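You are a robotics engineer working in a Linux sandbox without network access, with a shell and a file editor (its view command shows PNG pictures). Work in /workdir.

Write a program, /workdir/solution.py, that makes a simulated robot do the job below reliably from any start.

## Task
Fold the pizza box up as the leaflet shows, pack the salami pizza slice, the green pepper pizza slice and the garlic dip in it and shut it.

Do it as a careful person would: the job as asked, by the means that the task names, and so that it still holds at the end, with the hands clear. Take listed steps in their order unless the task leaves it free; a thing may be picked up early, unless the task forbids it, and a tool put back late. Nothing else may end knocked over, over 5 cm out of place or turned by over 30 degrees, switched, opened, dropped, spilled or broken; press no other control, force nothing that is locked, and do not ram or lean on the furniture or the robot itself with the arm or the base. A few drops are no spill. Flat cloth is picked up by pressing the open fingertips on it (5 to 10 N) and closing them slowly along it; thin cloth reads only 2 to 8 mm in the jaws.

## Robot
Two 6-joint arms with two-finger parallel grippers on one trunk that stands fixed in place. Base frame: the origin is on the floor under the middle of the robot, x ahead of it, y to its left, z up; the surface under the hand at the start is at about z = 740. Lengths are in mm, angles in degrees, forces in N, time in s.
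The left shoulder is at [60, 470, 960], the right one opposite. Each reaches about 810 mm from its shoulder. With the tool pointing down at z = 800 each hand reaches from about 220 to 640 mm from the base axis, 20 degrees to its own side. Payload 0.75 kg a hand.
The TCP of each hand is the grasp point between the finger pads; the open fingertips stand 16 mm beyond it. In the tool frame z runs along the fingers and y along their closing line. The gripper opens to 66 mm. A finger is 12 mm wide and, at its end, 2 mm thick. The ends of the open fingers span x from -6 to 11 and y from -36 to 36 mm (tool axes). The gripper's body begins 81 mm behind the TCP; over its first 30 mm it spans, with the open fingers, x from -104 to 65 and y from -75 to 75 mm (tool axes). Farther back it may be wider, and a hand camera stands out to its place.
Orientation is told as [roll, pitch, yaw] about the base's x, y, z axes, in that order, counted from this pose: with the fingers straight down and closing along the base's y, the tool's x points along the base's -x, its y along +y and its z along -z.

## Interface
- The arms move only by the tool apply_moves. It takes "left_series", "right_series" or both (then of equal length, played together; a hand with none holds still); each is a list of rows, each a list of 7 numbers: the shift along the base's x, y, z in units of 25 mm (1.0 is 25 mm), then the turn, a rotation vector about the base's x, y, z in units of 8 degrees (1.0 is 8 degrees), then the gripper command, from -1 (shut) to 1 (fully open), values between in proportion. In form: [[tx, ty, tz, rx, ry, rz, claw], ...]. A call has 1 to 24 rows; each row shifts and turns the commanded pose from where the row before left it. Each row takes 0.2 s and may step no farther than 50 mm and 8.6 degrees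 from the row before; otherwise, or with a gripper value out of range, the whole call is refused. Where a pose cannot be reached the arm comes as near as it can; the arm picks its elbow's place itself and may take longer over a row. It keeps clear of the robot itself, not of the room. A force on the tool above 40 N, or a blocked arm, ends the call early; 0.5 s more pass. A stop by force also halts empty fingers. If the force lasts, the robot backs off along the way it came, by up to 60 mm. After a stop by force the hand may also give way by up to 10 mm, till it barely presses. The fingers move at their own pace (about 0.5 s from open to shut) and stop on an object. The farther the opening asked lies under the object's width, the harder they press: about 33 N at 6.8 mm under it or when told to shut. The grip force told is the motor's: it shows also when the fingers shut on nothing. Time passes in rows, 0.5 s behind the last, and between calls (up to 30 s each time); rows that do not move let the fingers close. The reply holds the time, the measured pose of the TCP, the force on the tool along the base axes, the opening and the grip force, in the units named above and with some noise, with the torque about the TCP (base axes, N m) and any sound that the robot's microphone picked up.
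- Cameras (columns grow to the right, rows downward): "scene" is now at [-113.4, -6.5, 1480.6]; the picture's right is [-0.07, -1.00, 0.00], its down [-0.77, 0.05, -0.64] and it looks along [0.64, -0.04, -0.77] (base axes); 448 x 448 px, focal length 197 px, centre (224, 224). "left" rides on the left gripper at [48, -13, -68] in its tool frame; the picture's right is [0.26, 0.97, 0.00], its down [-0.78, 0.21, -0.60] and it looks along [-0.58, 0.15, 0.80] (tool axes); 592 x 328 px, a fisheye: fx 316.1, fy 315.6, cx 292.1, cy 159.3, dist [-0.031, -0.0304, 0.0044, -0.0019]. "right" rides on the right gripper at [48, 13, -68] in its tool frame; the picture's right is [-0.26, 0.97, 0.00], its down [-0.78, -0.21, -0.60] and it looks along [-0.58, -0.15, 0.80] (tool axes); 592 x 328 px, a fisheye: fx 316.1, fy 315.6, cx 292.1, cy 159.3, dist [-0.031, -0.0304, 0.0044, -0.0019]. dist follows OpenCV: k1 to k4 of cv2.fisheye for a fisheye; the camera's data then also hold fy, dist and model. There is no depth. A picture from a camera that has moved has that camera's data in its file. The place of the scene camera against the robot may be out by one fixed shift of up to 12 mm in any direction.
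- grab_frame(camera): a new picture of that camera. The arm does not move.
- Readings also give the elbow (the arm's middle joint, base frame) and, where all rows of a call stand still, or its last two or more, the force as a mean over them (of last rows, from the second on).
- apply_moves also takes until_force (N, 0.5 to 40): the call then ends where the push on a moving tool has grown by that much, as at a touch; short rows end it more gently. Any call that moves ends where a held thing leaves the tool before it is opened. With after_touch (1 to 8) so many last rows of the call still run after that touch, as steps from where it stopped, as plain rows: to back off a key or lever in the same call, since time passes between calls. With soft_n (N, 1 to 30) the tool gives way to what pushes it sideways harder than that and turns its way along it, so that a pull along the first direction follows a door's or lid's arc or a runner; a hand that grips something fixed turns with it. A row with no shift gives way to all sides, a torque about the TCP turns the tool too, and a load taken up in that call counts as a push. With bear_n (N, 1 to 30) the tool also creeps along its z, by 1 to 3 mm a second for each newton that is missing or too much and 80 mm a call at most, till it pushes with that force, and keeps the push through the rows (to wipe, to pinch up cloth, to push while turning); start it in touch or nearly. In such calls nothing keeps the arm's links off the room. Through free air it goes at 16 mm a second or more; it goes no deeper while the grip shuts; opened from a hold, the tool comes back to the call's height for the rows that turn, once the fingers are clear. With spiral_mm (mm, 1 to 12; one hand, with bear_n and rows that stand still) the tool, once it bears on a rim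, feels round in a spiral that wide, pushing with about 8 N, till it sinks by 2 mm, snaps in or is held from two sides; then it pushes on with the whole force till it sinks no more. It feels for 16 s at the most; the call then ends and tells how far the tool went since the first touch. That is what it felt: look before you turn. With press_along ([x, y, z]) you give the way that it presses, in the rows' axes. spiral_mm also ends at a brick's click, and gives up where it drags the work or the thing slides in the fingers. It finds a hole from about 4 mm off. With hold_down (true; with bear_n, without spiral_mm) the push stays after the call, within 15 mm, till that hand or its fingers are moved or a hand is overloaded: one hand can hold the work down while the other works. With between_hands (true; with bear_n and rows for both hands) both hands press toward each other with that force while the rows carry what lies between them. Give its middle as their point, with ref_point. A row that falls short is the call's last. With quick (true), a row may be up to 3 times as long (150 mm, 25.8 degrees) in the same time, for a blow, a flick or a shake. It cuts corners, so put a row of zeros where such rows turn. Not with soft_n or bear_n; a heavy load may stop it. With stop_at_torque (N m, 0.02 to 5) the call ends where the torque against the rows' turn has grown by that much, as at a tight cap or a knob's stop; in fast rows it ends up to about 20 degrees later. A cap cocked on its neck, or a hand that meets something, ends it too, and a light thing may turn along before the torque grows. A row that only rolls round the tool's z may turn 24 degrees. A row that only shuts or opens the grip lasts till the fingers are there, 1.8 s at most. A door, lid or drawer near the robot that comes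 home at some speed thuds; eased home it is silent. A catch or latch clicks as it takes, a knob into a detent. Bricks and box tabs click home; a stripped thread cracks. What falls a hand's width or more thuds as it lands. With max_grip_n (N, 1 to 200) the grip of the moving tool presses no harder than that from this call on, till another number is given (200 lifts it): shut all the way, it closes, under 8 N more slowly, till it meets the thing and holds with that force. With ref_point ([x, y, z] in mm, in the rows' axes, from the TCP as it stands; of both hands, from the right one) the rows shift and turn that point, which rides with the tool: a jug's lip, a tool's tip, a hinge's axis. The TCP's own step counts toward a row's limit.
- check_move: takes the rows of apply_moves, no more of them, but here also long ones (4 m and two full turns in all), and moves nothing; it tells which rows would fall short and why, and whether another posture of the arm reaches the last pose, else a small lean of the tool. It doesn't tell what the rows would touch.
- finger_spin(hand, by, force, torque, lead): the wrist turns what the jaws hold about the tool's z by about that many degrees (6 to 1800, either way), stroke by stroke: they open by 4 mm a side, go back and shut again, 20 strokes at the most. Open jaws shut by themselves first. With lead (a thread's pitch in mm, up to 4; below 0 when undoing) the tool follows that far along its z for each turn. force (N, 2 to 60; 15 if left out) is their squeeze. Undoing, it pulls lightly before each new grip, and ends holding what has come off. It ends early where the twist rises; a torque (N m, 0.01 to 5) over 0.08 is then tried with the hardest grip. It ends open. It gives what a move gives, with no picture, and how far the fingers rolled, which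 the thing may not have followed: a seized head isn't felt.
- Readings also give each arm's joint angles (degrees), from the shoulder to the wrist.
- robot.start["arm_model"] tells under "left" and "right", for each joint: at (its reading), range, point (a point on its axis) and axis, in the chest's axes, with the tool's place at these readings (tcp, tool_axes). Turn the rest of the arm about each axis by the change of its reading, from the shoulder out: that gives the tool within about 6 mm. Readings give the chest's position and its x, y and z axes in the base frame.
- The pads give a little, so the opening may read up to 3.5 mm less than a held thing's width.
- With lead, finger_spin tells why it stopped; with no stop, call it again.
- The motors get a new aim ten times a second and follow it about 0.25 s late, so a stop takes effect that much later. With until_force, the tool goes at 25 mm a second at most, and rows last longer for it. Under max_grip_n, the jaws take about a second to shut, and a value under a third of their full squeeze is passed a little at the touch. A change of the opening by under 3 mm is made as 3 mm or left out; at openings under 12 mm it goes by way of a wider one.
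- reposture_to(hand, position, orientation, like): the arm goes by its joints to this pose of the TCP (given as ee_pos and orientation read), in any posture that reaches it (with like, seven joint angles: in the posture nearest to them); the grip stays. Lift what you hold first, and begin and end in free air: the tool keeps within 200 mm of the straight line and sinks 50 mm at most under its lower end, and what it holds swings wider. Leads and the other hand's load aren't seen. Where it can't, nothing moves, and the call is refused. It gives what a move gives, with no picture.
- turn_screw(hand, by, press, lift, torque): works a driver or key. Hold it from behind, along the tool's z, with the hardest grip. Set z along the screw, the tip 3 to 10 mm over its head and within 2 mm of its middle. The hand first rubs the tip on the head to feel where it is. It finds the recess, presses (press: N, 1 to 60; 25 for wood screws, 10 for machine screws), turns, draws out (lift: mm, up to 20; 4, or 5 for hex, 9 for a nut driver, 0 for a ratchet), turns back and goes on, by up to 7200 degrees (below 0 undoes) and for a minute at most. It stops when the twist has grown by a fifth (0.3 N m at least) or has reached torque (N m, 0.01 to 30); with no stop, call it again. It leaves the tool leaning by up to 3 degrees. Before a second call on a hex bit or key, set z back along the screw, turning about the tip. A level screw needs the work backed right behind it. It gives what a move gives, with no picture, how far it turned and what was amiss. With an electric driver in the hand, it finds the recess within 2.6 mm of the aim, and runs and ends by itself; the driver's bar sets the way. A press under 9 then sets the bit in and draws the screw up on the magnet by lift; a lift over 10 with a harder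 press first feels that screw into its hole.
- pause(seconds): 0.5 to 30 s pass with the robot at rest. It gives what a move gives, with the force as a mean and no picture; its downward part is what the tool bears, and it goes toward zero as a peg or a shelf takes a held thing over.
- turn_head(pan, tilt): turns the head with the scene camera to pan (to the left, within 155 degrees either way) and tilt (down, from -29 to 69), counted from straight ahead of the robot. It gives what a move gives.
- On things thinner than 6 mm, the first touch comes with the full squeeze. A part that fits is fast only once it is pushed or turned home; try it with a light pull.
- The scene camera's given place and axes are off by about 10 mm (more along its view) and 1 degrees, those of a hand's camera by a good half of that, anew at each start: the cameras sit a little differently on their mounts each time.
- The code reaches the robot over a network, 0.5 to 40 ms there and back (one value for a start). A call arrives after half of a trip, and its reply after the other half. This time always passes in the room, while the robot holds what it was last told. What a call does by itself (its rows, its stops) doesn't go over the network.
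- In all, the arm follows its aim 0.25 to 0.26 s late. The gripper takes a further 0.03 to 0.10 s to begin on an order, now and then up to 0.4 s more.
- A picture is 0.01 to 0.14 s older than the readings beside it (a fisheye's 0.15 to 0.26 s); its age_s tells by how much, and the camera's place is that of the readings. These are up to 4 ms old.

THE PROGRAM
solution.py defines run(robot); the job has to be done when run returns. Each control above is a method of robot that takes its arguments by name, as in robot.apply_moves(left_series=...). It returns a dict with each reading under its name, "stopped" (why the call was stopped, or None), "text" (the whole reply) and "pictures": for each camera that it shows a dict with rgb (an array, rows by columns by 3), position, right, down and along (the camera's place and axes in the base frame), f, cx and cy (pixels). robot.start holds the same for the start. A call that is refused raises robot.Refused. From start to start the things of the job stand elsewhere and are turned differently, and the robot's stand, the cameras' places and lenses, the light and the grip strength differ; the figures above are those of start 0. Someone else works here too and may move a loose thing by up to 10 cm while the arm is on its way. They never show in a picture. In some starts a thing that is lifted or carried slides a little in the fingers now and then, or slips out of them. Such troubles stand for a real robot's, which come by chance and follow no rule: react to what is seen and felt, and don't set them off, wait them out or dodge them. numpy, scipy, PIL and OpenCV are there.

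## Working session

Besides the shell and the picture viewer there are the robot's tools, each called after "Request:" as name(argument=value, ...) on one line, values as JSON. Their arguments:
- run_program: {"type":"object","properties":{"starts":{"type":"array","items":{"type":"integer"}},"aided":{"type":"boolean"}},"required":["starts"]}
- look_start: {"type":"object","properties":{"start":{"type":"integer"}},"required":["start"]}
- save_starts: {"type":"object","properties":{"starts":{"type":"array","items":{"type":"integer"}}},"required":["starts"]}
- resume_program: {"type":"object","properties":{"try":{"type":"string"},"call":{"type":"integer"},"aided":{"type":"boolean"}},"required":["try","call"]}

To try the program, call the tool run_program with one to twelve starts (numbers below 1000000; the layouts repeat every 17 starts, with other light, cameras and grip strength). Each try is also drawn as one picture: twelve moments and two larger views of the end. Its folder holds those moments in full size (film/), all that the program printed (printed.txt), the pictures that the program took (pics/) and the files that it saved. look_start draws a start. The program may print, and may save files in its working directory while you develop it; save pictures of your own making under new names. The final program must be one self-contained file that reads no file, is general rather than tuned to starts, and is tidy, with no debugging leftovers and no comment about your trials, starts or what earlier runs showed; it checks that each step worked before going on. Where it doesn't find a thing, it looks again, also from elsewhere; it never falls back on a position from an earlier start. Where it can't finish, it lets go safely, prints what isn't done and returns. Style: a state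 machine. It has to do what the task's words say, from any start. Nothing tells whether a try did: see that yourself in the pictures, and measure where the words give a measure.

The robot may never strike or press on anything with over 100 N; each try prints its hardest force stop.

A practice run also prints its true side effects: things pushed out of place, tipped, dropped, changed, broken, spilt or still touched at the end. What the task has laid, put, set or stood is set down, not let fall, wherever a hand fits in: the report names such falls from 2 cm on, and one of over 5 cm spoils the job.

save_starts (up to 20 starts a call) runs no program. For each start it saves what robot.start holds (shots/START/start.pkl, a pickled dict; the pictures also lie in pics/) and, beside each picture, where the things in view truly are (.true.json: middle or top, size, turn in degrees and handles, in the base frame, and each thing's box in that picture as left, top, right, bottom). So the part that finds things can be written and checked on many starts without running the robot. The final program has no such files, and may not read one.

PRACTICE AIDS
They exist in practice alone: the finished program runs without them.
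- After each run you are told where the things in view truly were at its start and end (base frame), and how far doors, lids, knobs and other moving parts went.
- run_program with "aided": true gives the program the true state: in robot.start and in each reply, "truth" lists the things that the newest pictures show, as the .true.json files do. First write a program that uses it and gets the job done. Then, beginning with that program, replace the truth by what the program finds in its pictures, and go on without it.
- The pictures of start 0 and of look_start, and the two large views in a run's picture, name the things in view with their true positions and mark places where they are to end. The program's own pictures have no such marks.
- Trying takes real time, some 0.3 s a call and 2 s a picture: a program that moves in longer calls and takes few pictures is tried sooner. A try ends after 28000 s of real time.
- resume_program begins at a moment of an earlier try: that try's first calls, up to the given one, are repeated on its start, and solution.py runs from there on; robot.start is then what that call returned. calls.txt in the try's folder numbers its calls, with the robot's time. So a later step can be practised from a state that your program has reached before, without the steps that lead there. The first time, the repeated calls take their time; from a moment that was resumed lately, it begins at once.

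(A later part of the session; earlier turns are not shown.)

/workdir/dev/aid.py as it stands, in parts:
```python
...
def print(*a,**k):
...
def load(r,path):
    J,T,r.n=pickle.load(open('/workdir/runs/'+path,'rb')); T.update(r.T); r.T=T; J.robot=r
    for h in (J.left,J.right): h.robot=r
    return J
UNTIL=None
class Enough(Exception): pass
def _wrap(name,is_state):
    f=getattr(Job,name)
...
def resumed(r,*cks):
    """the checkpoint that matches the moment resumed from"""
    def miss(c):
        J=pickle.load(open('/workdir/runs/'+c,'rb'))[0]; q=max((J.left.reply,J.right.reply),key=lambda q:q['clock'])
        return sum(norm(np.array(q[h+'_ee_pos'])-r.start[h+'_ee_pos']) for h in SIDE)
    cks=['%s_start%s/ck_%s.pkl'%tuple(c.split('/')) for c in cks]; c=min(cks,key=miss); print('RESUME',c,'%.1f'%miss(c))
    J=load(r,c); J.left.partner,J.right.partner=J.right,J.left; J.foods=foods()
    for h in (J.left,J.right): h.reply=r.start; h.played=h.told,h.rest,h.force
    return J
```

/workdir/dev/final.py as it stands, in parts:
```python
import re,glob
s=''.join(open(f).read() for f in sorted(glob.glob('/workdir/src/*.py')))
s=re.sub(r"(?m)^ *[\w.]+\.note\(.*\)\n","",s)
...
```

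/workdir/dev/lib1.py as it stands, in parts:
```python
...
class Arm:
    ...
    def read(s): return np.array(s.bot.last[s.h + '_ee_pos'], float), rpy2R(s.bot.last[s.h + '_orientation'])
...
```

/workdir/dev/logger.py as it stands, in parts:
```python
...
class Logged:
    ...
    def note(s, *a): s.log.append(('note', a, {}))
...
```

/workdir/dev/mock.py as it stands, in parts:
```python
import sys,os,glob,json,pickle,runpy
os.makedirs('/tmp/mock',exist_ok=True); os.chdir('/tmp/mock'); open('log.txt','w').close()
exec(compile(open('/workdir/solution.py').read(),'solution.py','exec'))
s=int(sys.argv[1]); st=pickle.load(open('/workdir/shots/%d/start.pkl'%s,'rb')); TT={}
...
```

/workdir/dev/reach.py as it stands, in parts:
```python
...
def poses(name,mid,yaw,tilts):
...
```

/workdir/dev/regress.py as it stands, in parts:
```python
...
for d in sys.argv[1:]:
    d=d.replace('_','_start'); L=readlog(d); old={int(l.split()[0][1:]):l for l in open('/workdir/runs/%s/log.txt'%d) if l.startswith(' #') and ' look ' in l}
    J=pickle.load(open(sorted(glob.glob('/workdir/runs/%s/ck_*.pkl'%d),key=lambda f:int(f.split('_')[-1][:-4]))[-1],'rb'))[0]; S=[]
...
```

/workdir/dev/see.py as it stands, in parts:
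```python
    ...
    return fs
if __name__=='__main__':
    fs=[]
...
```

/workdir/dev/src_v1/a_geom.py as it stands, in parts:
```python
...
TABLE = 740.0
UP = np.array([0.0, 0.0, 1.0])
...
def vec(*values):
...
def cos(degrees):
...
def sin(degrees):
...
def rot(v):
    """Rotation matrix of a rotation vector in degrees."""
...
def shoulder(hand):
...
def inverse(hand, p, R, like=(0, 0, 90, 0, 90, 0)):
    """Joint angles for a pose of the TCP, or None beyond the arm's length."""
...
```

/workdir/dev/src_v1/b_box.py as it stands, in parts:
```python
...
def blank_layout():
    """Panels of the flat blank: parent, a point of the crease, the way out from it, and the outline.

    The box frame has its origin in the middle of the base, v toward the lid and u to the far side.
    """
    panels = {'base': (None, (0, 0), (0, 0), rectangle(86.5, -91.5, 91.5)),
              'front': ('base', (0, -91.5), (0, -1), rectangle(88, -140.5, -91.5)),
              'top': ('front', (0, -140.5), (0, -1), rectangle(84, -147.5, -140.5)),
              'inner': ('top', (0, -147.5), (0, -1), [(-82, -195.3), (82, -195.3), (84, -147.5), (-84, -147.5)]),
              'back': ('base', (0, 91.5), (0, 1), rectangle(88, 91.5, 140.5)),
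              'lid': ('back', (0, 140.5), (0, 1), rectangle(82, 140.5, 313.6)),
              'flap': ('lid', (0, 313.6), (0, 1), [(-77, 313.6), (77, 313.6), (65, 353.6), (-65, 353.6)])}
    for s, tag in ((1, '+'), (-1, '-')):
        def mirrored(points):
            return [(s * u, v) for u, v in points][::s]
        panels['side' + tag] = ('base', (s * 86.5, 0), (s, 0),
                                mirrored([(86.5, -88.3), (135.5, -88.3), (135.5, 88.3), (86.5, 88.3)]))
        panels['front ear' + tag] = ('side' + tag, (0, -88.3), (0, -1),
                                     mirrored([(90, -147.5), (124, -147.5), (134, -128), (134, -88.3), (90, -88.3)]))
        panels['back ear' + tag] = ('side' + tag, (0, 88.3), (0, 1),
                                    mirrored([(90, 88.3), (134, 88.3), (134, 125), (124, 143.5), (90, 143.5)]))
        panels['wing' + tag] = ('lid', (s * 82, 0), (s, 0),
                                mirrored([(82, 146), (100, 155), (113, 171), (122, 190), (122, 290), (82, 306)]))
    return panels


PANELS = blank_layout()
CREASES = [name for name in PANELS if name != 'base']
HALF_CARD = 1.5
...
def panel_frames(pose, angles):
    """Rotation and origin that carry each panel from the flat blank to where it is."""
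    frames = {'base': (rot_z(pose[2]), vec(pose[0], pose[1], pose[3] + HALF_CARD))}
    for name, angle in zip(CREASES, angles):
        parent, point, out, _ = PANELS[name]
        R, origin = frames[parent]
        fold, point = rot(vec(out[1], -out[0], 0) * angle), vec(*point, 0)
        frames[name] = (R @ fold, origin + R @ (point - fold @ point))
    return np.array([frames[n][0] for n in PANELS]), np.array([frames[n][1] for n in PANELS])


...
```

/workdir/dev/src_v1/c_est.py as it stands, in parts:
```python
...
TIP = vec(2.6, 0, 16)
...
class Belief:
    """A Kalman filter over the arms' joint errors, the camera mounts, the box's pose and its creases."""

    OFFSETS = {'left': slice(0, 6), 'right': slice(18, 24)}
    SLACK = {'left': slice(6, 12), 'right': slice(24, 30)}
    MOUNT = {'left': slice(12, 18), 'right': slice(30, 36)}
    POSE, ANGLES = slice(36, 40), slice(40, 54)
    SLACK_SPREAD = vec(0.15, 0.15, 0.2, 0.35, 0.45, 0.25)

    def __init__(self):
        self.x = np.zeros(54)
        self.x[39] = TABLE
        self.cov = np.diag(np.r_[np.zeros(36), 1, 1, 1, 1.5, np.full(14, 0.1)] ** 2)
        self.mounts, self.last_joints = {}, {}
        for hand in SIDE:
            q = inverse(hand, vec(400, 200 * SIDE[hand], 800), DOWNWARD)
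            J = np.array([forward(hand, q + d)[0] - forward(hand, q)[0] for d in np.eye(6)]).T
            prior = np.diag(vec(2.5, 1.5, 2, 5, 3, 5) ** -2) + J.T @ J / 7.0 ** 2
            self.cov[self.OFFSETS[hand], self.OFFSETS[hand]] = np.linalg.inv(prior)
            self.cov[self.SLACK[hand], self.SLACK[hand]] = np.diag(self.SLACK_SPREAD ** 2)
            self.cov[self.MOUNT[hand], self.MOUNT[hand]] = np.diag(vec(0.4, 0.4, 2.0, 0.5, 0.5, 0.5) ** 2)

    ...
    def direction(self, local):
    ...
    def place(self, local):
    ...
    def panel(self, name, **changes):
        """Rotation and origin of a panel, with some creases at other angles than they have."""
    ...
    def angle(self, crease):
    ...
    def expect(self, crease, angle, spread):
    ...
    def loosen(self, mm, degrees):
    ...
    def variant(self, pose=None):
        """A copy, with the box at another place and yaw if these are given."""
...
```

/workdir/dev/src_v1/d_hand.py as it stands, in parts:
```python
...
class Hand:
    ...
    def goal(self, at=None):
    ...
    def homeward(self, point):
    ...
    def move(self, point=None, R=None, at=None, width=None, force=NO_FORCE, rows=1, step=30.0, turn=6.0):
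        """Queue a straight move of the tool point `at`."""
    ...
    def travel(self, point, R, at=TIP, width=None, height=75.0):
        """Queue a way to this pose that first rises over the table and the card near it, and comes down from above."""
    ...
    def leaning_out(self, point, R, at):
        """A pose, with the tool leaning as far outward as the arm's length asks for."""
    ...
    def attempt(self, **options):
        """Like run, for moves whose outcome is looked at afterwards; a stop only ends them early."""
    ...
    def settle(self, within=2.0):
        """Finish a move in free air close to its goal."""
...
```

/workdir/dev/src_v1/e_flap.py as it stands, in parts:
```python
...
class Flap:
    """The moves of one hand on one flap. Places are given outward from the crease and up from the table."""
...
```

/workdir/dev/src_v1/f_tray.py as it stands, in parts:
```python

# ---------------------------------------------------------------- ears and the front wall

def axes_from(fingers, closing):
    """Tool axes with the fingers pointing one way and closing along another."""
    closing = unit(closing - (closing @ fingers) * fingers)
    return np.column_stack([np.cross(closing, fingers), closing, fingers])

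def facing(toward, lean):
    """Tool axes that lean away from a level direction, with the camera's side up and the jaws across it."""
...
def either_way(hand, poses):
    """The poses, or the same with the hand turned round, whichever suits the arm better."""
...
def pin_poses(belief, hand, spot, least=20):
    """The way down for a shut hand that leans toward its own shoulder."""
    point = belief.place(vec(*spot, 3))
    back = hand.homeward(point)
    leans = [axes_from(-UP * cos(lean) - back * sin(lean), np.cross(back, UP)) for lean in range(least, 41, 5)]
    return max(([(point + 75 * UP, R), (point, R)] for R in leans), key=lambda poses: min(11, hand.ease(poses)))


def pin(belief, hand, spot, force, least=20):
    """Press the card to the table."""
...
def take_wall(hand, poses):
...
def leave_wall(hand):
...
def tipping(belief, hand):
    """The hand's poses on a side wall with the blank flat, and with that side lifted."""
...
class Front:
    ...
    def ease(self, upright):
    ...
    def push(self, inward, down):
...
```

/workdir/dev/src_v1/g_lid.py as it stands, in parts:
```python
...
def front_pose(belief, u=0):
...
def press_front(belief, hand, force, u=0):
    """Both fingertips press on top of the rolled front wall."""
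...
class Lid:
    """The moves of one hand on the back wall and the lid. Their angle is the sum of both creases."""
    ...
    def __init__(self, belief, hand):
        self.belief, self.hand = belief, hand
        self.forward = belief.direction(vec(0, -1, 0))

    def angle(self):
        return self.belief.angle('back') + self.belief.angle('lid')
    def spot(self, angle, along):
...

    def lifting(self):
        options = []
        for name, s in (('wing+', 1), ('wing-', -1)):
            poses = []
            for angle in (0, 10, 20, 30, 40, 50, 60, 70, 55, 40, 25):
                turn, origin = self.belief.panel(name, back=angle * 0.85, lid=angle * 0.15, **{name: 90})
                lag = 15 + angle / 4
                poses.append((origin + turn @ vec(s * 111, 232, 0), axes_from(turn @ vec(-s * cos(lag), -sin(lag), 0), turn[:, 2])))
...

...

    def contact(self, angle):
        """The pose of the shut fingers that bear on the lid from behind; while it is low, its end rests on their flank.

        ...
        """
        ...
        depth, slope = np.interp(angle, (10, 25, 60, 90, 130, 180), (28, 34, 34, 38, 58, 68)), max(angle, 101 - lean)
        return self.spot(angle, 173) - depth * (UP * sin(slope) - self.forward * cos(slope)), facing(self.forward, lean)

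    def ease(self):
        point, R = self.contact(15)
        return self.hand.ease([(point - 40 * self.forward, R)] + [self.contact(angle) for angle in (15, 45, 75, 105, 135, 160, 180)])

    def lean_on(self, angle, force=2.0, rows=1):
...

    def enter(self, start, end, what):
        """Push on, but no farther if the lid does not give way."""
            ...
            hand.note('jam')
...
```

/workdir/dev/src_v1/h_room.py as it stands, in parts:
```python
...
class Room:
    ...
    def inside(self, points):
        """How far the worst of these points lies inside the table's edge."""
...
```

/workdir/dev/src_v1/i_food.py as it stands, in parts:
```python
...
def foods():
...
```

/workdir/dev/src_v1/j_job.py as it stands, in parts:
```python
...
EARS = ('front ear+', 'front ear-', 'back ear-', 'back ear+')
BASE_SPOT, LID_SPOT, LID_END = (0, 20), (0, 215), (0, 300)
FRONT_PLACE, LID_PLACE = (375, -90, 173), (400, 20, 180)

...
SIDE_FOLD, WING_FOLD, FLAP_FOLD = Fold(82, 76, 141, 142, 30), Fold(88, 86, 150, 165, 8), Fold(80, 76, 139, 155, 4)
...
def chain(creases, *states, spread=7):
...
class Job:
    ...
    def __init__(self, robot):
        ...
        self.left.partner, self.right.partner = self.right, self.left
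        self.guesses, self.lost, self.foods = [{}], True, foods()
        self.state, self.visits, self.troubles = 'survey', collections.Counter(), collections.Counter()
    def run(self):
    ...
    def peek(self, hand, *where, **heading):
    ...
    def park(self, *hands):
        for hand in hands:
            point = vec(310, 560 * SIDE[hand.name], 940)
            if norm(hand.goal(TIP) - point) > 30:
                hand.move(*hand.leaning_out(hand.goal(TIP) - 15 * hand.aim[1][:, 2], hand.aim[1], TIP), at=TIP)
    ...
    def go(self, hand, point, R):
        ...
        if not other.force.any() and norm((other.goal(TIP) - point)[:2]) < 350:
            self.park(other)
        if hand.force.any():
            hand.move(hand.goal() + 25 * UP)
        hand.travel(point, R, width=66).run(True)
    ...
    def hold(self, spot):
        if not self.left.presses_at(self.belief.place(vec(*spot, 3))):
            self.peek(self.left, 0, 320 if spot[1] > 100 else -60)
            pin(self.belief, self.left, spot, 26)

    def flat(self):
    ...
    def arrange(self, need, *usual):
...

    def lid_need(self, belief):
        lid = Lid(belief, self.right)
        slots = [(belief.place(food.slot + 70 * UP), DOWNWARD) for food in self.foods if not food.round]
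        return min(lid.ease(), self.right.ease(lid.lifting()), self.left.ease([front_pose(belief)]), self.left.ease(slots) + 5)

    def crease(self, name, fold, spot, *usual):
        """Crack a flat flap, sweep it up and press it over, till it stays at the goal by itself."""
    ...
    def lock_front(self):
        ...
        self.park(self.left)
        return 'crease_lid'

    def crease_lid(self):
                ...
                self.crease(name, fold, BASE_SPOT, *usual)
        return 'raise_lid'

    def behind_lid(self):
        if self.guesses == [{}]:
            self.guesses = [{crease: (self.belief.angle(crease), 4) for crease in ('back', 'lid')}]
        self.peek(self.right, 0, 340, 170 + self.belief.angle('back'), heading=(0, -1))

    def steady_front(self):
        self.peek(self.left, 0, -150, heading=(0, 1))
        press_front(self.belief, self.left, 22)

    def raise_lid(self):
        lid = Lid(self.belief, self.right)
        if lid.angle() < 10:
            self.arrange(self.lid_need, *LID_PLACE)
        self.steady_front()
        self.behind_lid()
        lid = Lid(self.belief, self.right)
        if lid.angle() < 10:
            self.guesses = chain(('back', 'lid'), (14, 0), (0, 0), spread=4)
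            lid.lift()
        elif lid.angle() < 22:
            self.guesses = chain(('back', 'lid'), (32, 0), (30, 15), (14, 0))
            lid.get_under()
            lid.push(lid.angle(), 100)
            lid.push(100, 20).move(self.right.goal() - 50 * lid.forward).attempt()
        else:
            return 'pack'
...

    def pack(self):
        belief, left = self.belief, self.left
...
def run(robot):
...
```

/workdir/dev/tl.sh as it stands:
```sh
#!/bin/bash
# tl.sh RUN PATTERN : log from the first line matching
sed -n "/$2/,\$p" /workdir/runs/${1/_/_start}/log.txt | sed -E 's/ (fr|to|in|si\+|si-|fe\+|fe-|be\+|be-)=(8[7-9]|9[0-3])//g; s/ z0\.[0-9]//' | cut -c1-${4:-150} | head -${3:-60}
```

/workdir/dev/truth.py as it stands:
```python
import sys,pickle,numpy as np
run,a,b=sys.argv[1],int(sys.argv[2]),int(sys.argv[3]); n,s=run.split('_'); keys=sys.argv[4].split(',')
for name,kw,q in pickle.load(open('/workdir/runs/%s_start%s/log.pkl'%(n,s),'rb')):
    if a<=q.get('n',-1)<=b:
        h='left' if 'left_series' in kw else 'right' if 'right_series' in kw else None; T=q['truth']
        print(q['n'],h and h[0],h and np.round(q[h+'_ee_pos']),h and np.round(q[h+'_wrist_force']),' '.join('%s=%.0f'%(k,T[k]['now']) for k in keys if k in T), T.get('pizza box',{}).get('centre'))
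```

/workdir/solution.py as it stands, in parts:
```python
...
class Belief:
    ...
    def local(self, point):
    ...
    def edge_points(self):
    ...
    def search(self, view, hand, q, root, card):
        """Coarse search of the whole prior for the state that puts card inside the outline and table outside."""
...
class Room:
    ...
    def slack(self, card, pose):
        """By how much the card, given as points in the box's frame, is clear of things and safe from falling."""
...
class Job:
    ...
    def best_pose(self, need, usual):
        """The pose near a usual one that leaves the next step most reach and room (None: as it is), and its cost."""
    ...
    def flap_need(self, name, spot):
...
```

```bash
cd /workdir && sed -n '/STATE crease_lid/,/STATE pack/p' runs/074_start74/log.txt | cut -c1-190 | head -90; grep -c . runs/074_start74/log.txt; grep -n "==\|STATE" runs/074_start74/log.txt | head -20 | cut -c1-150; ls runs/074_start74
```

```text
245
1:== survey CK 0 t=0 393,-161,741 y0 t0 
5:== fold_sides CK 13 t=22 393,-161,741 y0 t0 
6:== crease side- CK 13 t=22 393,-161,741 y0 t0 
27:== crease side+ CK 75 t=131 415,-220,742 y2 t0 si-=83
58:== fold_ears CK 153 t=260 362,-223,742 y-9 t0 si+=86 fe+=-6 be+=-6 si-=83
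78:== raise_front CK 227 t=438 408,-294,742 y1 t0 si+=86 fe+=94 be+=94 si-=84 fe-=94 be-=92
87:== roll_front CK 276 t=535 372,-83,741 y174 t0 fr=31 to=35 si+=86 fe+=94 be+=94 si-=84 fe-=93 be-=92
98:== lock_front CK 290 t=560 372,-85,741 y173 t0 fr=90 to=79 in=100 si+=90 fe+=90 be+=94 si-=89 fe-=90 be-=92
99:== crease_lid CK 296 t=576 372,-84,741 y173 t0 fr=90 to=79 in=100 si+=90 fe+=90 be+=94 si-=89 fe-=90 be-=92
100:== crease wing+ CK 296 t=576 372,-84,741 y173 t0 fr=90 to=79 in=100 si+=90 fe+=90 be+=94 si-=89 fe-=90 be-=92
124:== crease wing- CK 362 t=673 433,-73,741 y-179 t0 fr=90 to=79 in=100 si+=90 fe+=90 be+=94 wi+=90 si-=89 be-=92
157:== crease flap CK 475 t=840 414,-21,741 y160 t0 fr=90 to=79 in=100 si+=90 be+=94 si-=89 fe-=90 be-=92 wi-=97
173:== raise_lid CK 533 t=923 422,-37,741 y175 t0 fr=90 to=79 in=100 fl=80 si+=90 fe+=90 be+=94 si-=89 be-=92
179:== raise_lid CK 571 t=994 402,25,742 y180 t0 fr=89 to=93 in=86 fl=80 si+=90 fe+=90 be+=94 si-=90 fe-=90 be-=92
183:== pack CK 590 t=1035 400,31,741 y-179 t0 fr=90 to=95 in=85 fl=80 si+=90 fe+=90 be+=94 si-=90 fe-=90 be-=92
193:== pack CK 627 t=1085 398,33,741 y-179 t0 fr=89 to=94 in=85 ba=27 fl=80 si+=90 fe+=90 be+=94 si-=90 fe-=90 be-=92
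202:== pack CK 649 t=1113 398,33,741 y-179 t0 fr=89 to=94 in=85 ba=27 si+=90 fe+=90 be+=94 wi+=89 si-=90 be-=92
213:== pack CK 681 t=1154 398,33,741 y-179 t0 fr=89 to=94 in=85 ba=27 fl=80 si+=90 be+=94 wi+=89 si-=90 be-=92
226:== pack CK 713 t=1190 398,33,741 y-179 t0 fr=89 to=94 in=85 ba=27 fl=80 si+=90 fe+=90 be+=94 si-=90 be-=92
231:== shut CK 716 t=1194 398,33,741 y-179 t0 fr=89 to=94 in=85 fl=80 si+=90 be+=94 wi+=89 si-=90 wi-=96
calls.txt
ck_0.pkl
ck_13.pkl
ck_153.pkl
ck_227.pkl
ck_276.pkl
ck_290.pkl
ck_296.pkl
ck_362.pkl
ck_475.pkl
ck_533.pkl
ck_571.pkl
ck_590.pkl
ck_627.pkl
ck_649.pkl
ck_681.pkl
ck_713.pkl
ck_716.pkl
ck_75.pkl
film
film.png
log.pkl
log.txt
pics
printed.txt
solution.py
```

```bash
cd /workdir && dev/tl.sh 074_74 "== crease wing+" 95 130; python3 dev/truth.py 074_74 556 596 back,lid | awk 'NF>8' | tail -22
```

```text
== crease wing+ CK 296 t=576 372,-84,741 y173 t0 to=79 in=100 be+=94
 #299 look r n92 1.00 s1.8 at 368,-83,173 off -2,3,-0.0~1(79)~1(100)
 #311 look r n93 0.99 s1.0 at 430,-73,179 off -2,2,-0.7~1(79)~1(100)
 #315 look l n104 0.99 s1.8 at 430,-75,179 off -2,0,-0.7~1(79)~1(100)
 #322 look r n57 0.89 s0.8 at 434,-77,178 off 2,-2,-1.7~1(79)~1(100)
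  #324 wing+ edge i-29,8 o37,1 F2,10 w66/0 a0
  #325 wing+ pinch i-25,1 o41,-2 F16,9 w66/0 a-0
  #326 wing+ t-0 i-23,0 o40,0 F15,10 w63/15 a4
  #327 wing+ top i-18,1 o13,29 F12,10 w42/0 a18
 #331 look r n60 0.97 s1.9 at 435,-75,180 off 3,-1,-1.4~1(79)~1(100) wi+=13~3(18)
  #333 wing+ edge i-29,9 o36,1 F6,10 w66/2 a19
  #334 wing+ pinch i-24,1 o41,-2 F16,10 w66/2 a15
  #335 wing+ t-0 i-22,0 o40,0 F18,13 w62/11 a21
  #336 wing+ top i-17,1 o15,30 F15,13 w43/0 a85
 #340 look r n61 0.97 s1.4 at 436,-74,180 off 3,-1,-0.8~1(79)~1(100) wi+=34~2(38)
  #343 wing+ pinch i-29,0 o28,-0 F20,6 w57/1 a44
  #345 wing+ top132/42/21 i-26,1 o-14,12 F19,12 w16/0 a144
 #349 look r n55 0.87 s0.4 at 436,-74,180 off 4,-1,-0.7~1(79)~1(100) wi+=71~1(72)
  #354 wing+ over i-91,22 o-25,18 F6,7 w66/0 a147
  #355 wing+ more i-92,21 o-26,17 F5,7 w66/0 a149
  #356 wing+ more i-92,21 o-26,17 F5,8 w66/0 a150
  #357 wing+ more i-92,20 o-27,16 F4,6 w66/0 a151
  #358 wing+ held i-93,20 o-27,16 F5,5 w66/0 a152
 #362 look r n86 0.91 s1.7 at 433,-75,181 off -0,-2,-0.2~1(79)~1(100) wi+=90~1(90)
== crease wing- CK 362 t=673 433,-73,741 y-179 t0 to=79 in=100 be+=94 wi+=90
 #367 look r n96 0.99 s1.1 at 427,-68,181 off -2,-0,-1.0~1(79)~1(100)
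 #376 look r n92 0.99 s0.6 at 420,-20,173 off -2,0,-0.9~1(79)~1(100)
 #380 look l n98 0.99 s0.7 at 420,-21,173 off -2,-1,-0.8~1(79)~1(100)
 #387 look r n46 0.82 s1.1 at 421,-23,173 off -1,-2,-0.8~1(79)~1(100)
  #389 wing- edge i-30,7 o36,-1 F-2,11 w66/0 a-0
  #390 wing- pinch i-28,1 o38,-3 F15,11 w66/1 a-0
  #391 wing- t-0 i-28,1 o36,0 F10,16 w64/13 a4
  #392 wing- top i-28,2 o6,32 F19,4 w45/0 a4
 #396 look r n72 0.90 s1.0 at 417,-24,171 off -2,-2,-0.0~1(79)~1(100) wi-=2~5(4)
 #399 look r n70 0.99 s0.7 at 417,-24,171 off -2,-2,-0.2~1(79)~1(100)
  #402 wing- edge i-27,6 o38,-1 F-2,13 w65/3 a4
  #403 wing- pinch i-26,-0 o38,-3 F22,11 w64/3 a2
  #404 wing- t-0 i-25,0 o38,-0 F10,16 w64/13 a6
  #405 wing- top i-20,2 o13,31 F14,12 w44/3 a54
 #409 look r n79 1.00 s1.6 at 416,-26,168 off -2,-3,-0.3~1(79)~1(100) wi-=18~5(23)
 #412 look r n59 0.88 s0.7 at 416,-25,168 off -2,-2,-0.2~1(79)~1(100)
  #418 wing- pinch i-28,-1 o35,-2 F26,7 w64/14 a23
#419 STOP stopped in row 6 (left hand): the force on the tool passed its limit at 40 N (the readings
  #420 wing- top91/42/44 i-20,3 o19,15 F1,-4 w41/0 a36
 #424 look r n86 1.00 s1.5 at 413,-22,164 off -1,-1,-0.9~1(79)~1(100) wi-=16~5(24)
  #432 wing- pinch i-25,-0 o36,-1 F18,9 w61/13 a24
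  #435 wing- top125/42/23 i-17,4 o8,28 F25,10 w34/18 a55
 #439 look r n85 1.00 s1.5 at 414,-20,159 off -0,0,-0.7~1(79)~1(100) wi-=26~3(36)
  #446 wing- pinch i-27,0 o30,-1 F23,6 w58/3 a42
  #449 wing- top132/42/19 i-25,2 o-14,12 F16,7 w15/0 a144
 #453 look r n59 0.86 s0.6 at 414,-24,159 off 0,-3,-1.5~1(79)~1(100) wi-=73~1(78)
  #458 wing- over i-94,22 o-28,17 F5,3 w66/0 a152
  #459 wing- held i-94,22 o-28,17 F5,2 w66/0 a153
 #463 look r n62 1.00 s1.2 at 414,-23,159 off -0,-2,-1.0~1(79)~1(100) wi-=86~1(89)
  #470 wing- over i-95,17 o-30,12 F5,3 w66/0 a160
  #471 wing- held i-96,16 o-30,11 F4,3 w66/0 a162
 #475 look r n60 1.00 s0.4 at 414,-23,159 off -0,-2,-0.9~1(79)~1(100) wi-=94~1(97)
== crease flap CK 475 t=840 414,-21,741 y160 t0 to=79 in=100 be+=94 wi-=97
 #480 look r n76 1.00 s1.7 at 412,-20,160 off -1,-3,-0.1~1(79)~1(100)
 #492 look r n90 0.99 s0.7 at 419,-38,175 off -2,-2,-0.3~1(79)~1(100)
 #496 look l n91 1.00 s0.9 at 420,-38,175 off -1,-2,-0.2~1(79)~1(100)
 #501 look r n31 0.97 s1.0 at 420,-39,175 off -2,-2,0.0~1(79)~1(100)
  #505 flap edge i-26,5 o39,-1 F6,12 w66/0 a-0
  #506 flap pinch i-25,1 o41,-2 F17,9 w66/0 a-0
  #507 flap t-0 i-25,0 o40,0 F18,11 w66/15 a4
  #508 flap top i-11,2 o22,33 F17,13 w46/8 a58
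 #512 look r n29 0.94 s0.4 at 419,-39,175 off -3,-2,-0.0~1(79)~1(100) fl=27~3(25)
  #517 flap pinch i-26,0 o34,-0 F20,6 w60/10 a26
  #520 flap top131/42/20 i-20,1 o-10,11 F20,11 w14/0 a131
 #524 look r n31 0.97 s0.5 at 419,-39,175 off -3,-2,0.0~1(79)~1(100) fl=67~1(67)
  #528 flap over i-91,27 o-25,22 F4,5 w66/0 a138
  #529 flap held i-91,27 o-25,22 F3,6 w66/0 a139
 #533 look r n42 1.00 s0.4 at 419,-39,175 off -3,-2,0.0~1(79)~1(100) fl=81~1(80)
== raise_lid CK 533 t=923 422,-37,741 y175 t0 to=79 in=100 fl=80 be+=94
 #538 look r n84 1.00 s1.8 at 417,-36,175 off -2,-4,-0.8~1(79)~1(100)
 #549 look r n87 1.00 s0.6 at 400,19,179 off -2,-3,-1.0~1(79)~1(100)
 #553 look l n89 1.00 s0.8 at 401,18,179 off -1,-4,-0.8~1(79)~1(100)
 #560 look r n199 0.99 s1.3 at 401,20,179 off -1,-2,-0.7 ba=-1~1(-0) li=2~2(0)
 #571 look r n191 1.00 s1.1 at 400,22,180 off -2,-3,-0.4 ba=13~1(-0) li=-0~1(-1)
== raise_lid CK 571 t=994 402,25,742 y180 t0 in=86 fl=80 be+=94
 #575 look l n76 1.00 s1.6 at 399,24,180 off -1,-4,-0.8 
 #582 look r n195 1.00 s1.4 at 398,25,181 off -2,-4,-0.5 ba=13~1(-0) li=0~1(-1)
 #590 look r n179 1.00 s1.0 at 398,27,181 off -2,-4,-0.3 ba=29~1(-0) li=-1~1(-0)
== pack CK 590 t=1035 400,31,741 y-179 t0 to=95 in=85 fl=80 be+=94
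 #594 look l n104 0.95 s1.4 at 398,29,181 off -0,-4,-0.4 
  #594 sal in box m-1.00 tip z131.9 w66/0.0 true uv -148,-238 y179 foot 12 tilt 0
  #597 sal seek m0.94 tip z132.8 w66/0.2 true uv -148,-238 y179 foot 12 tilt 0 err 5,-10,-0.9,1
 #600 look r n181 1.00 s1.1 at 397,30,180 off -1,-3,-0.6 ba=28~1(27) li=-1~1(-1)
  #606 sal hover m0.97 tip z53.9 w66/0.1 true uv -148,-238 y179 foot 12 tilt 0 err 2,-6,-0.3,1
  #613 sal gripped m0.97 tip z13.0 w34/6.3 true uv -147,-237 y178 foot 12 tilt 0 err 4,-5,-0.3,2
  #618 sal held m0.88 tip z86.3 w33/4.1 true uv -33,-27 y-2 foot 82 tilt 2 err 2,-8,2.3,-0
 #620 look r n182 1.00 s0.7 at 397,30,180 off -1,-3,-0.6 
  #626 sal set m0.88 tip z5.0 w33/4.0 true uv -31,-28 y-1 foot 3 tilt 1
== pack CK 627 t=1085 398,33,741 y-179 t0 to=94 in=85 ba=27 fl=80 be+=94
 #630 look l n122 0.97 s0.7 at 398,29,180 off -0,-4,-0.6 
570 r [ 396. -312.  924.] [ 5.  3. -1.] lid=-1 [402.0, 25.0, 742.0]
572 l [396. 166. 867.] [ 1. -0. -4.] lid=-1 [400.0, 28.0, 741.0]
573 l [400. 179. 877.] [-1. -0. -3.] lid=-1 [400.0, 28.0, 741.0]
574 l [401. 180. 878.] [ 1.  0. -3.] lid=-1 [400.0, 28.0, 741.0]
576 l [404. 124. 864.] [ 7. -4. -2.] lid=-1 [400.0, 28.0, 741.0]
577 l [408. 121. 828.] [ 1. -1.  2.] lid=-1 [400.0, 28.0, 741.0]
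578 l [406. 120. 825.] [1. 1. 2.] lid=-1 [400.0, 28.0, 741.0]
579 l [404. 121. 810.] [ 1. -1. 18.]  [400.0, 29.0, 741.0]
580 r [ 403. -310.  938.] [-1. -1. -3.]  [400.0, 29.0, 741.0]
581 r [ 403. -310.  938.] [-0. -0. -4.]  [400.0, 29.0, 741.0]
583 r [ 403. -322.  866.] [1. 0. 2.] lid=-2 [400.0, 29.0, 741.0]
584 r [ 403. -329.  774.] [ 1. -1.  2.] lid=-2 [400.0, 29.0, 741.0]
585 r [ 402. -173.  913.] [ 6.  3. -1.] lid=4 [400.0, 31.0, 742.0]
586 r [ 402. -331.  797.] [ 5.  1. -3.] lid=-0 [400.0, 31.0, 741.0]
587 r [ 399. -307.  920.] [ 1. -1. -3.] lid=-0 [400.0, 31.0, 742.0]
588 r [ 403. -307.  940.] [-0. -1. -3.] lid=-0 [400.0, 31.0, 741.0]
589 r [ 403. -307.  940.] [ 0. -1. -3.] lid=-0 [400.0, 31.0, 741.0]
591 l [392. 137. 878.] [-5.  4. -1.] lid=-1 [398.0, 33.0, 741.0]
592 l [396. 144. 891.] [-5.  4. -1.] lid=-1 [398.0, 33.0, 741.0]
593 l [396. 144. 891.] [-6.  5. -1.] lid=-1 [398.0, 33.0, 741.0]
595 l [509. 345. 892.] [ 8. -2. -2.] back=27 lid=-1 [398.0, 33.0, 741.0]
596 l [509. 345. 892.] [ 7. -3. -1.] back=27 lid=-1 [398.0, 33.0, 741.0]
```

```bash
cd /workdir && for d in runs/074_start*; do echo -n "${d: -2}: "; awk '/== crease wing\+/,/== raise_lid/' $d/log.txt | awk '/ look /{at=$8} / (pinch) /{ if(last!=$2 at){printf "%s@%s ",$2,at}; last=$2 at}'; echo; done
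```

```text
68: wing+@431,-74,195 wing+@433,-72,197 wing-@420,-20,173 wing-@419,-21,171 wing-@418,-20,168 flap@418,-40,175 
69: wing+@431,-70,195 wing+@434,-68,197 wing-@415,-18,173 wing-@415,-17,172 wing-@415,-16,170 flap@420,-40,175 
71: wing+@427,-73,179 wing+@428,-71,181 wing-@418,-19,173 wing-@415,-18,170 wing-@415,-19,169 flap@414,-21,170 flap@414,-20,170 
73: wing+@432,-72,179 wing+@435,-70,182 wing-@419,-22,173 wing-@417,-21,172 wing-@415,-20,169 flap@415,-23,169 
74: wing+@434,-77,178 wing+@435,-75,180 wing+@436,-74,180 wing-@421,-23,173 wing-@417,-24,171 wing-@416,-25,168 wing-@413,-22,164 wing-@414,-20,159 flap@420,-39,175 flap@419,-39,175 
76: wing+@429,-72,179 wing+@432,-69,181 wing-@416,-18,173 wing-@415,-16,172 wing-@414,-16,170 flap@413,-19,170 
78: wing+@431,-73,178 wing+@433,-72,179 wing-@416,-19,173 wing-@415,-19,172 wing-@413,-19,170 flap@414,-20,171 
79: wing+@432,-72,195 wing+@434,-70,196 wing-@418,-22,174 wing-@418,-22,172 wing-@416,-21,170 flap@422,-41,174 flap@421,-41,174 
85: wing+@428,-71,195 wing+@432,-68,198 wing-@418,-19,173 wing-@416,-19,171 wing-@413,-20,168 wing-@414,-21,163 flap@419,-38,174 flap@418,-38,174 
96: wing+@432,-69,194 wing+@433,-67,196 wing-@420,-21,173 wing-@417,-21,172 wing-@416,-20,169 flap@420,-40,175 
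```

```bash
cd /workdir && cat dev/sub.py dev/e71.py && python3 - <<'E'
import re
def sub(f,a,b):
    p='/workdir/src/'+f; s=open(p).read(); assert s.count(a)==1,(f,a,s.count(a)); open(p,'w').write(s.replace(a,b))
sub('b_box.py',"""u to the far side.
    \"\"\"
    panels = {'base': (None, (0, 0), (0, 0),""","""u to the far side.
    The base and the back wall have no parent: their angles count from the table, as either may lie on it.
    \"\"\"
    panels = {'base': (None, (0, 91.5), (0, -1),""")
sub('b_box.py',"'back': ('base', (0, 91.5)","'back': (None, (0, 91.5)")
sub('b_box.py',"CREASES = [name for name in PANELS if name != 'base']","CREASES = list(PANELS)")
sub('b_box.py',"frames = {'base': (rot_z","frames = {None: (rot_z")
sub('c_est.py',"slice(40, 54)","slice(40, 55)")
sub('c_est.py',"np.zeros(54)","np.zeros(55)")
sub('c_est.py',"np.full(14, 0.1)","np.full(15, 0.1)")
sub('f_tray.py','''    """The way down for a shut hand that leans toward its own shoulder."""
    point = belief.place(vec(*spot, 3))
    back = hand.homeward(point)
    leans = [axes_from(-UP * cos(lean) - back * sin(lean), np.cross(back, UP)) for lean in range(least, 41, 5)]
''','''    """The way down for a shut hand that leans toward its own shoulder, or reaches out between the back ears."""
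    point = belief.place(vec(*spot, 3))
    back = hand.homeward(point)
    if spot == BACK_SPOT:
        leans = [facing(belief.direction(vec(0, 1, 0)), 35)]
    else:
        leans = [axes_from(-UP * cos(lean) - back * sin(lean), np.cross(back, UP)) for lean in range(least, 41, 5)]
''')
sub('f_tray.py','''ears and the front wall

''','''ears and the front wall

BACK_SPOT, LID_SPOT, LID_END = (0, 112), (0, 215), (0, 300)


''')
sub('j_job.py',"BASE_SPOT, LID_SPOT, LID_END = (0, 20), (0, 215), (0, 300)\n","")
p='/workdir/src/g_lid.py'; s=open(p).read()
a=s.index("    def lifting(self):"); b=s.index("    def contact(self, angle):")
s=s[:a]+s[b:]
s=s.replace("self.spot(angle, 173) - depth","self.spot(angle, self.length) - depth")
s=s.replace("""        self.forward = belief.direction(vec(0, -1, 0))
""","""        self.forward = belief.direction(vec(0, -1, 0))
        self.length = 173 if belief.angle('flap') > 45 else 213
""")
s=s.replace("""    def ease(self):
        point, R = self.contact(15)
        return self.hand.ease([(point - 40 * self.forward, R)] + [self.contact(angle) for angle in (15, 45, 75, 105, 135, 160, 180)])
""","""    def ease(self, end):
        point, R = self.contact(15)
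        return self.hand.ease([(point - 40 * self.forward, R)] + [self.contact(angle) for angle in np.linspace(15, end, 7)])
""")
s=s.replace("""    def enter(self, start, end, what):""",'''    def tipping(self, helper):
        """The helper's poses on the near side wall as it tips the box onto its front edge, till the lid's end is high."""
        turn, origin = self.belief.panel('side+')
        grip, edge = origin + turn @ vec(115, -35, 0), self.belief.place(vec(0, -93, 0))
        tips = [rot(np.cross(UP, self.forward) * angle) for angle in np.linspace(0, 17 - 0.65 * self.angle(), 4)]
        return either_way(helper, [(edge + R @ (grip - edge), R @ facing(-self.forward, 15)) for R in tips])

    def stand_up(self, helper):
        """The hand gets under the lid while the helper tips the box, and then raises the back wall against the ears."""
        hand, poses, (point, R) = self.hand, self.tipping(helper), self.contact(22)
        hand.travel(point - 55 * self.forward, R, at=self.NOSE, width=0).settle(4)
        take_wall(helper, poses)
        for pose in poses[1:]:
            helper.move(*pose, rows=2)
        helper.run()
        helper.note('tipped')
        hand.move(point, rows=3).run()
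        for pose in poses[-2::-1]:
            helper.move(*pose, rows=2)
        helper.move(force=-12 * UP, rows=2).run()
        helper.note('flat')
        self.push(22, 100).attempt()
        hand.note('stood')
        self.push(100, 20).move(hand.goal() - 50 * self.forward).attempt()
        helper.move(rows=2)
        leave_wall(helper)

    def enter(self, start, end, what):''')
open(p,'w').write(s)

sub('j_job.py',"self.guesses, self.lost, self.foods = [{}], True, foods()","self.guesses, self.lost, self.rocked, self.foods = [{}], True, False, foods()")
sub('j_job.py',"""        for hand in hands:
            point = vec(310""","""        for hand in hands:
            self.free(hand)
            point = vec(310""")
sub('j_job.py',"""            self.park(other)
        if hand.force.any():""","""            self.park(other)
        self.free(hand)
        if hand.force.any():""")
sub('j_job.py','''            self.peek(self.left, 0, 320 if spot[1] > 100 else -60)
            pin(self.belief, self.left, spot, 26)
''','''            self.peek(self.left, 0, -60 if spot == BACK_SPOT else 320)
            pin(self.belief, self.left, spot, 26)
            if spot == BACK_SPOT:
                self.rock(True)

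    def rock(self, rocked):
        """With its raised back wall pressed down, the box lies on its lid; let go, it rocks back onto its base."""
        self.rocked = rocked
        self.belief.expect('base', *((15, 7) if rocked else (0, 0.1)))
        self.belief.expect('back', *((0, 0.3) if rocked else (25, 6)))
        self.belief.loosen(4, 1)

    def free(self, hand):
        """Before the hand that holds the back wall down leaves, the other one makes room for the lid."""
        if self.rocked and hand is self.left:
            self.rock(False)
            right = self.right
            if right.goal(TIP)[2] < TABLE + 170:
                right.move(*right.leaning_out(np.r_[right.goal(TIP)[:2], TABLE + 180], right.aim[1], TIP), at=TIP).attempt()
            hand.move(rows=2).move(hand.goal() + 16 * UP, rows=8).attempt()
''')
sub('j_job.py','''        return min(lid.ease(), self.right.ease(lid.lifting()), self.left.ease([front_pose(belief)]), self.left.ease(slots) + 5)
''','''        return min(lid.ease(180), self.left.ease([front_pose(belief)]), self.left.ease(slots) + 5)
''')
sub('j_job.py','''    def lid_need(self, belief):''','''    def back_need(self, belief):
        lid = Lid(belief, self.right)
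        return min(lid.ease(100), self.left.ease(lid.tipping(self.left)))

    def lid_need(self, belief):''')
p='/workdir/src/j_job.py'; s=open(p).read()
a=s.index("        return 'crease_lid'\n"); b=s.index("    def pack(self):")
s=s[:a]+'''        return 'raise_lid'

    def behind_lid(self):
        if self.guesses == [{}]:
            self.guesses = [{crease: (self.belief.angle(crease), 4) for crease in ('back', 'lid')}]
        self.peek(self.right, 0, 340, 170 + self.belief.angle('back'), heading=(0, -1))

    def raise_lid(self):
        self.arrange(self.back_need, *WING_PLACE)
        self.peek(self.left, 0, -150, heading=(0, 1))
        self.behind_lid()
        lid = Lid(self.belief, self.right)
        if lid.angle() < 20:
            self.guesses = chain(('back', 'lid'), (27, 0), (27, 15), (14, 0), (0, 0), spread=5)
            lid.stand_up(self.left)
            self.behind_lid()
        return 'crease_lid' if lid.angle() >= 20 else 'raise_lid'

    def crease_lid(self):
        for name, fold in (('wing+', WING_FOLD), ('wing-', WING_FOLD), ('flap', FLAP_FOLD)):
            if self.belief.angle(name) < fold.least or name in self.guesses[0]:
                self.crease(name, fold, BACK_SPOT, *WING_PLACE)
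        self.free(self.left)
        self.behind_lid()
        return 'pack' if Lid(self.belief, self.right).angle() >= 18 else 'raise_lid'

'''+s[b:]
s=s.replace("FRONT_PLACE, LID_PLACE = (375, -90, 173), (400, 20, 180)","FRONT_PLACE, WING_PLACE, LID_PLACE = (375, -90, 173), (420, 0, 180), (400, 20, 180)")
s=s.replace("""            self.steady_front()
""","""            self.peek(self.left, 0, -150, heading=(0, 1))
            press_front(belief, self.left, 22)
""")
open(p,'w').write(s)
p='/workdir/dev/aid.py'; s=open(p).read()
s=s.replace("""    for h in (J.left,J.right): h.robot=r
    return J""","""    for h in (J.left,J.right): h.robot=r
    B=J.belief
    if len(B.x)==54:
        B.x=np.insert(B.x,40,0); B.cov=np.insert(np.insert(B.cov,40,0,0),40,0,1); B.cov[40,40]=.01; J.rocked=False
    return J""")
open(p,'w').write(s)
E
dev/mk.sh; grep -H "== crease_lid" runs/074_*/log.txt | cut -c1-80
```

```text
def sub(path, *pairs):
    path='/workdir/'+path; s=open(path).read()
    for a,b in zip(pairs[::2],pairs[1::2]):
        assert a in s,(path,a[:70])
        s=s.replace(a,b,1)
    open(path,'w').write(s)

def main(r):
    global UNTIL
    J=resumed(r,'070/41/236','070/50/245','070/47/263','070/55/274','070/51/299'); UNTIL=None if r.n==299 else 'crease_lid'; J.run()
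built
runs/074_start68/log.txt:== crease_lid CK 356 t=717 437,-53,741 y172 t0 fr=89 to
runs/074_start69/log.txt:== crease_lid CK 344 t=660 441,-70,741 y165 t0 fr=89 to
runs/074_start71/log.txt:== crease_lid CK 269 t=550 365,-84,741 y173 t0 fr=89 to
runs/074_start73/log.txt:== crease_lid CK 266 t=543 368,-80,741 y173 t0 fr=89 to
runs/074_start74/log.txt:== crease_lid CK 296 t=576 372,-84,741 y173 t0 fr=90 to
runs/074_start76/log.txt:== crease_lid CK 280 t=558 369,-77,741 y174 t0 fr=89 to
runs/074_start78/log.txt:== crease_lid CK 288 t=561 366,-79,741 y173 t0 fr=89 to
runs/074_start79/log.txt:== crease_lid CK 290 t=582 431,-63,741 y171 t0 fr=89 to
runs/074_start85/log.txt:== crease_lid CK 327 t=643 454,-73,741 y163 t0 fr=89 to
runs/074_start96/log.txt:== crease_lid CK 286 t=577 443,-84,741 y164 t0 fr=89 to
```

```bash
cd /workdir && cat > dev/needs.py <<'E'
import sys,os,glob,re
os.makedirs('/tmp/mock',exist_ok=True); os.chdir('/tmp/mock')
exec(compile(open('/workdir/solution.py').read(),'solution.py','exec'))
class R: T={}
def job(d):
    n=re.search(r'== crease_lid CK (\d+)',open('/workdir/runs/%s/log.txt'%d).read())
    return load(R(),'%s/ck_%s.pkl'%(d,n.group(1))) if n else None
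def needs(J): return dict(back=J.back_need,wp=J.flap_need('wing+',BACK_SPOT),wm=J.flap_need('wing-',BACK_SPOT),fl=J.flap_need('flap',BACK_SPOT))
if __name__=='__main__':
    for d in sys.argv[1:]:
        J=job(d.replace('_','_start'))
        if not J: continue
        o=[]; J.belief.expect('back',0,1)
        for k,need in needs(J).items():
            g,c=J.best_pose(need,WING_PLACE)
            if g is not None: J.belief.x[36:39]=g
            card=J.belief.local(J.belief.edge_points())[::3]
            o.append('%s %s n%.0f sl%.0f'%(k,'stay' if g is None else g.astype(int),need(J.belief),J.room.slack(card,J.belief.x[36:39])))
            J.belief.expect('back',27,1)
        _print(d,int(d.split('_')[1])%17,' | '.join(o))
E
python3 dev/needs.py 074_68 074_69 074_71 074_73 074_74 074_76 074_78 074_79 $(ls runs | grep ^070 | sed 's/_start/_/')
```

```text
074_68 0 back stay n22 sl54 | wp [420   0 196] n2 sl29 | wm [405  20 180] n8 sl20 | fl stay n8 sl20
074_69 1 back [420   0 180] n16 sl30 | wp [420   0 196] n2 sl23 | wm [420  20 180] n6 sl23 | fl stay n6 sl23
074_71 3 back [420   0 180] n16 sl77 | wp [390  20 180] n10 sl101 | wm stay n10 sl101 | fl stay n10 sl101
074_73 5 back [420   0 180] n16 sl85 | wp [390  20 180] n10 sl100 | wm stay n10 sl100 | fl stay n10 sl100
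074_74 6 back [420   0 180] n16 sl92 | wp [405  40 180] n11 sl52 | wm stay n11 sl52 | fl stay n11 sl52
074_76 8 back [420   0 180] n16 sl112 | wp [390  20 180] n10 sl92 | wm stay n10 sl92 | fl stay n10 sl92
074_78 10 back [420   0 180] n16 sl86 | wp [390  20 188] n10 sl56 | wm [390  20 180] n10 sl67 | fl stay n10 sl67
074_79 11 back stay n21 sl46 | wp [420   0 196] n2 sl31 | wm [420  40 180] n9 sl31 | fl stay n9 sl31
070_41 7 back [420   0 180] n16 sl129 | wp [405  40 180] n11 sl114 | wm stay n11 sl114 | fl stay n11 sl114
070_43 9 back [420   0 180] n16 sl108 | wp [390  20 180] n10 sl131 | wm stay n10 sl131 | fl stay n10 sl131
070_46 12 back [420   0 180] n16 sl74 | wp [390  20 180] n10 sl74 | wm stay n10 sl74 | fl stay n10 sl74
070_47 13 back [420   0 180] n16 sl34 | wp stay n1 sl34 | wm stay n1 sl34 | fl [360   0 180] n10 sl34
070_48 14 back [420   0 180] n16 sl93 | wp [390  20 180] n10 sl119 | wm stay n10 sl119 | fl stay n10 sl119
070_49 15 back [420   0 180] n16 sl46 | wp [405  20 180] n8 sl26 | wm stay n8 sl26 | fl stay n8 sl26
070_50 16 back [420   0 180] n16 sl96 | wp [390  20 180] n10 sl76 | wm stay n10 sl76 | fl stay n10 sl76
070_52 1 back [420   0 180] n16 sl39 | wp [420   0 196] n2 sl18 | wm [405  20 180] n8 sl19 | fl stay n8 sl19
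070_53 2 back [420   0 180] n16 sl54 | wp [390  20 180] n10 sl81 | wm stay n10 sl81 | fl stay n10 sl81
070_55 4 back [420   0 180] n16 sl102 | wp [390  20 180] n10 sl84 | wm stay n10 sl84 | fl stay n10 sl84
070_62 11 back stay n20 sl44 | wp [420   0 196] n2 sl31 | wm [420  40 180] n9 sl31 | fl stay n9 sl31
```

```bash
cd /workdir && python3 - <<'E'
import glob,cv2,numpy as np
a=cv2.imread('start0/pics/000_scene.png'); b=cv2.imread('shots/2/pics/000_scene.png'); c=cv2.imread('runs/074_start74/film/'+sorted(__import__('os').listdir('runs/074_start74/film'))[7])
print(a.shape,c.shape)
ims=[cv2.resize(a[150:300,220:370],(450,450),interpolation=cv2.INTER_CUBIC),cv2.resize(b[90:240,50:200],(450,450),interpolation=cv2.INTER_CUBIC),cv2.resize(c[130:280,130:280],(450,450),interpolation=cv2.INTER_CUBIC)]
im=np.hstack(ims); im=(255*(im/255.)**0.55).astype(np.uint8)
cv2.imwrite('/tmp/grip.png',im)
E
cat > /tmp/q.py <<'E'
exec(open('/workdir/dev/needs.py').read().split("if __name__")[0])
J=job('074_start68')
for pose in ((420,0,196),(430,-70,195),(435,0,196),(435,20,196),(420,20,204),(450,20,188)):
    B=J.belief.variant(vec(*pose)); f=Flap(B,J.right,'wing+'); P=pin_poses(B,J.left,BACK_SPOT); card=B.local(B.edge_points())[::3]
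    _print(pose,'flap %.0f pin %.0f inside %.0f slack %.0f'%(f.ease(),J.left.ease(P),J.room.inside(f.place(48,0)),J.room.slack(card,vec(*pose))),[inverse('left',p-R@TIP,R) for p,R in P])
E
python3 /tmp/q.py
```

```text
(448, 448, 3) (400, 640, 3)
(420, 0, 196) flap 3 pin 2 inside 6 slack 29 [array([ 52. ,  58.8,  44.9,  17.7,  44.7, 148.9]), array([ 52. ,  66.3,  44.6,  20.4,  37.9, 145.3])]
(430, -70, 195) flap 9 pin -50 inside 12 slack 45 [None, None]
(435, 0, 196) flap -1 pin -2 inside 21 slack 29 [array([ 50.9,  62.2,  38.1,  17.6,  48.3, 148.8]), array([ 50.9,  69.7,  37.7,  19.8,  41.6, 145.6])]
(435, 20, 196) flap -6 pin 3 inside 21 slack 9 [array([ 49.6,  56.9,  48.7,  20. ,  43.7, 144.9]), array([ 49.6,  64.5,  48.3,  23.2,  36.9, 140.7])]
(420, 20, 204) flap -50 pin 6 inside 44 slack 2 [array([ 51. ,  54. ,  54.3,  13.8,  38.4, 156.7]), array([ 51. ,  61.8,  54. ,  16.7,  31.2, 153.2])]
(450, 20, 188) flap 3 pin 0 inside -5 slack 18 [array([ 48.3,  60.4,  41.7,  24.4,  50.4, 135.3]), array([ 48.3,  67.9,  41.3,  27.3,  43.9, 131. ])]
```

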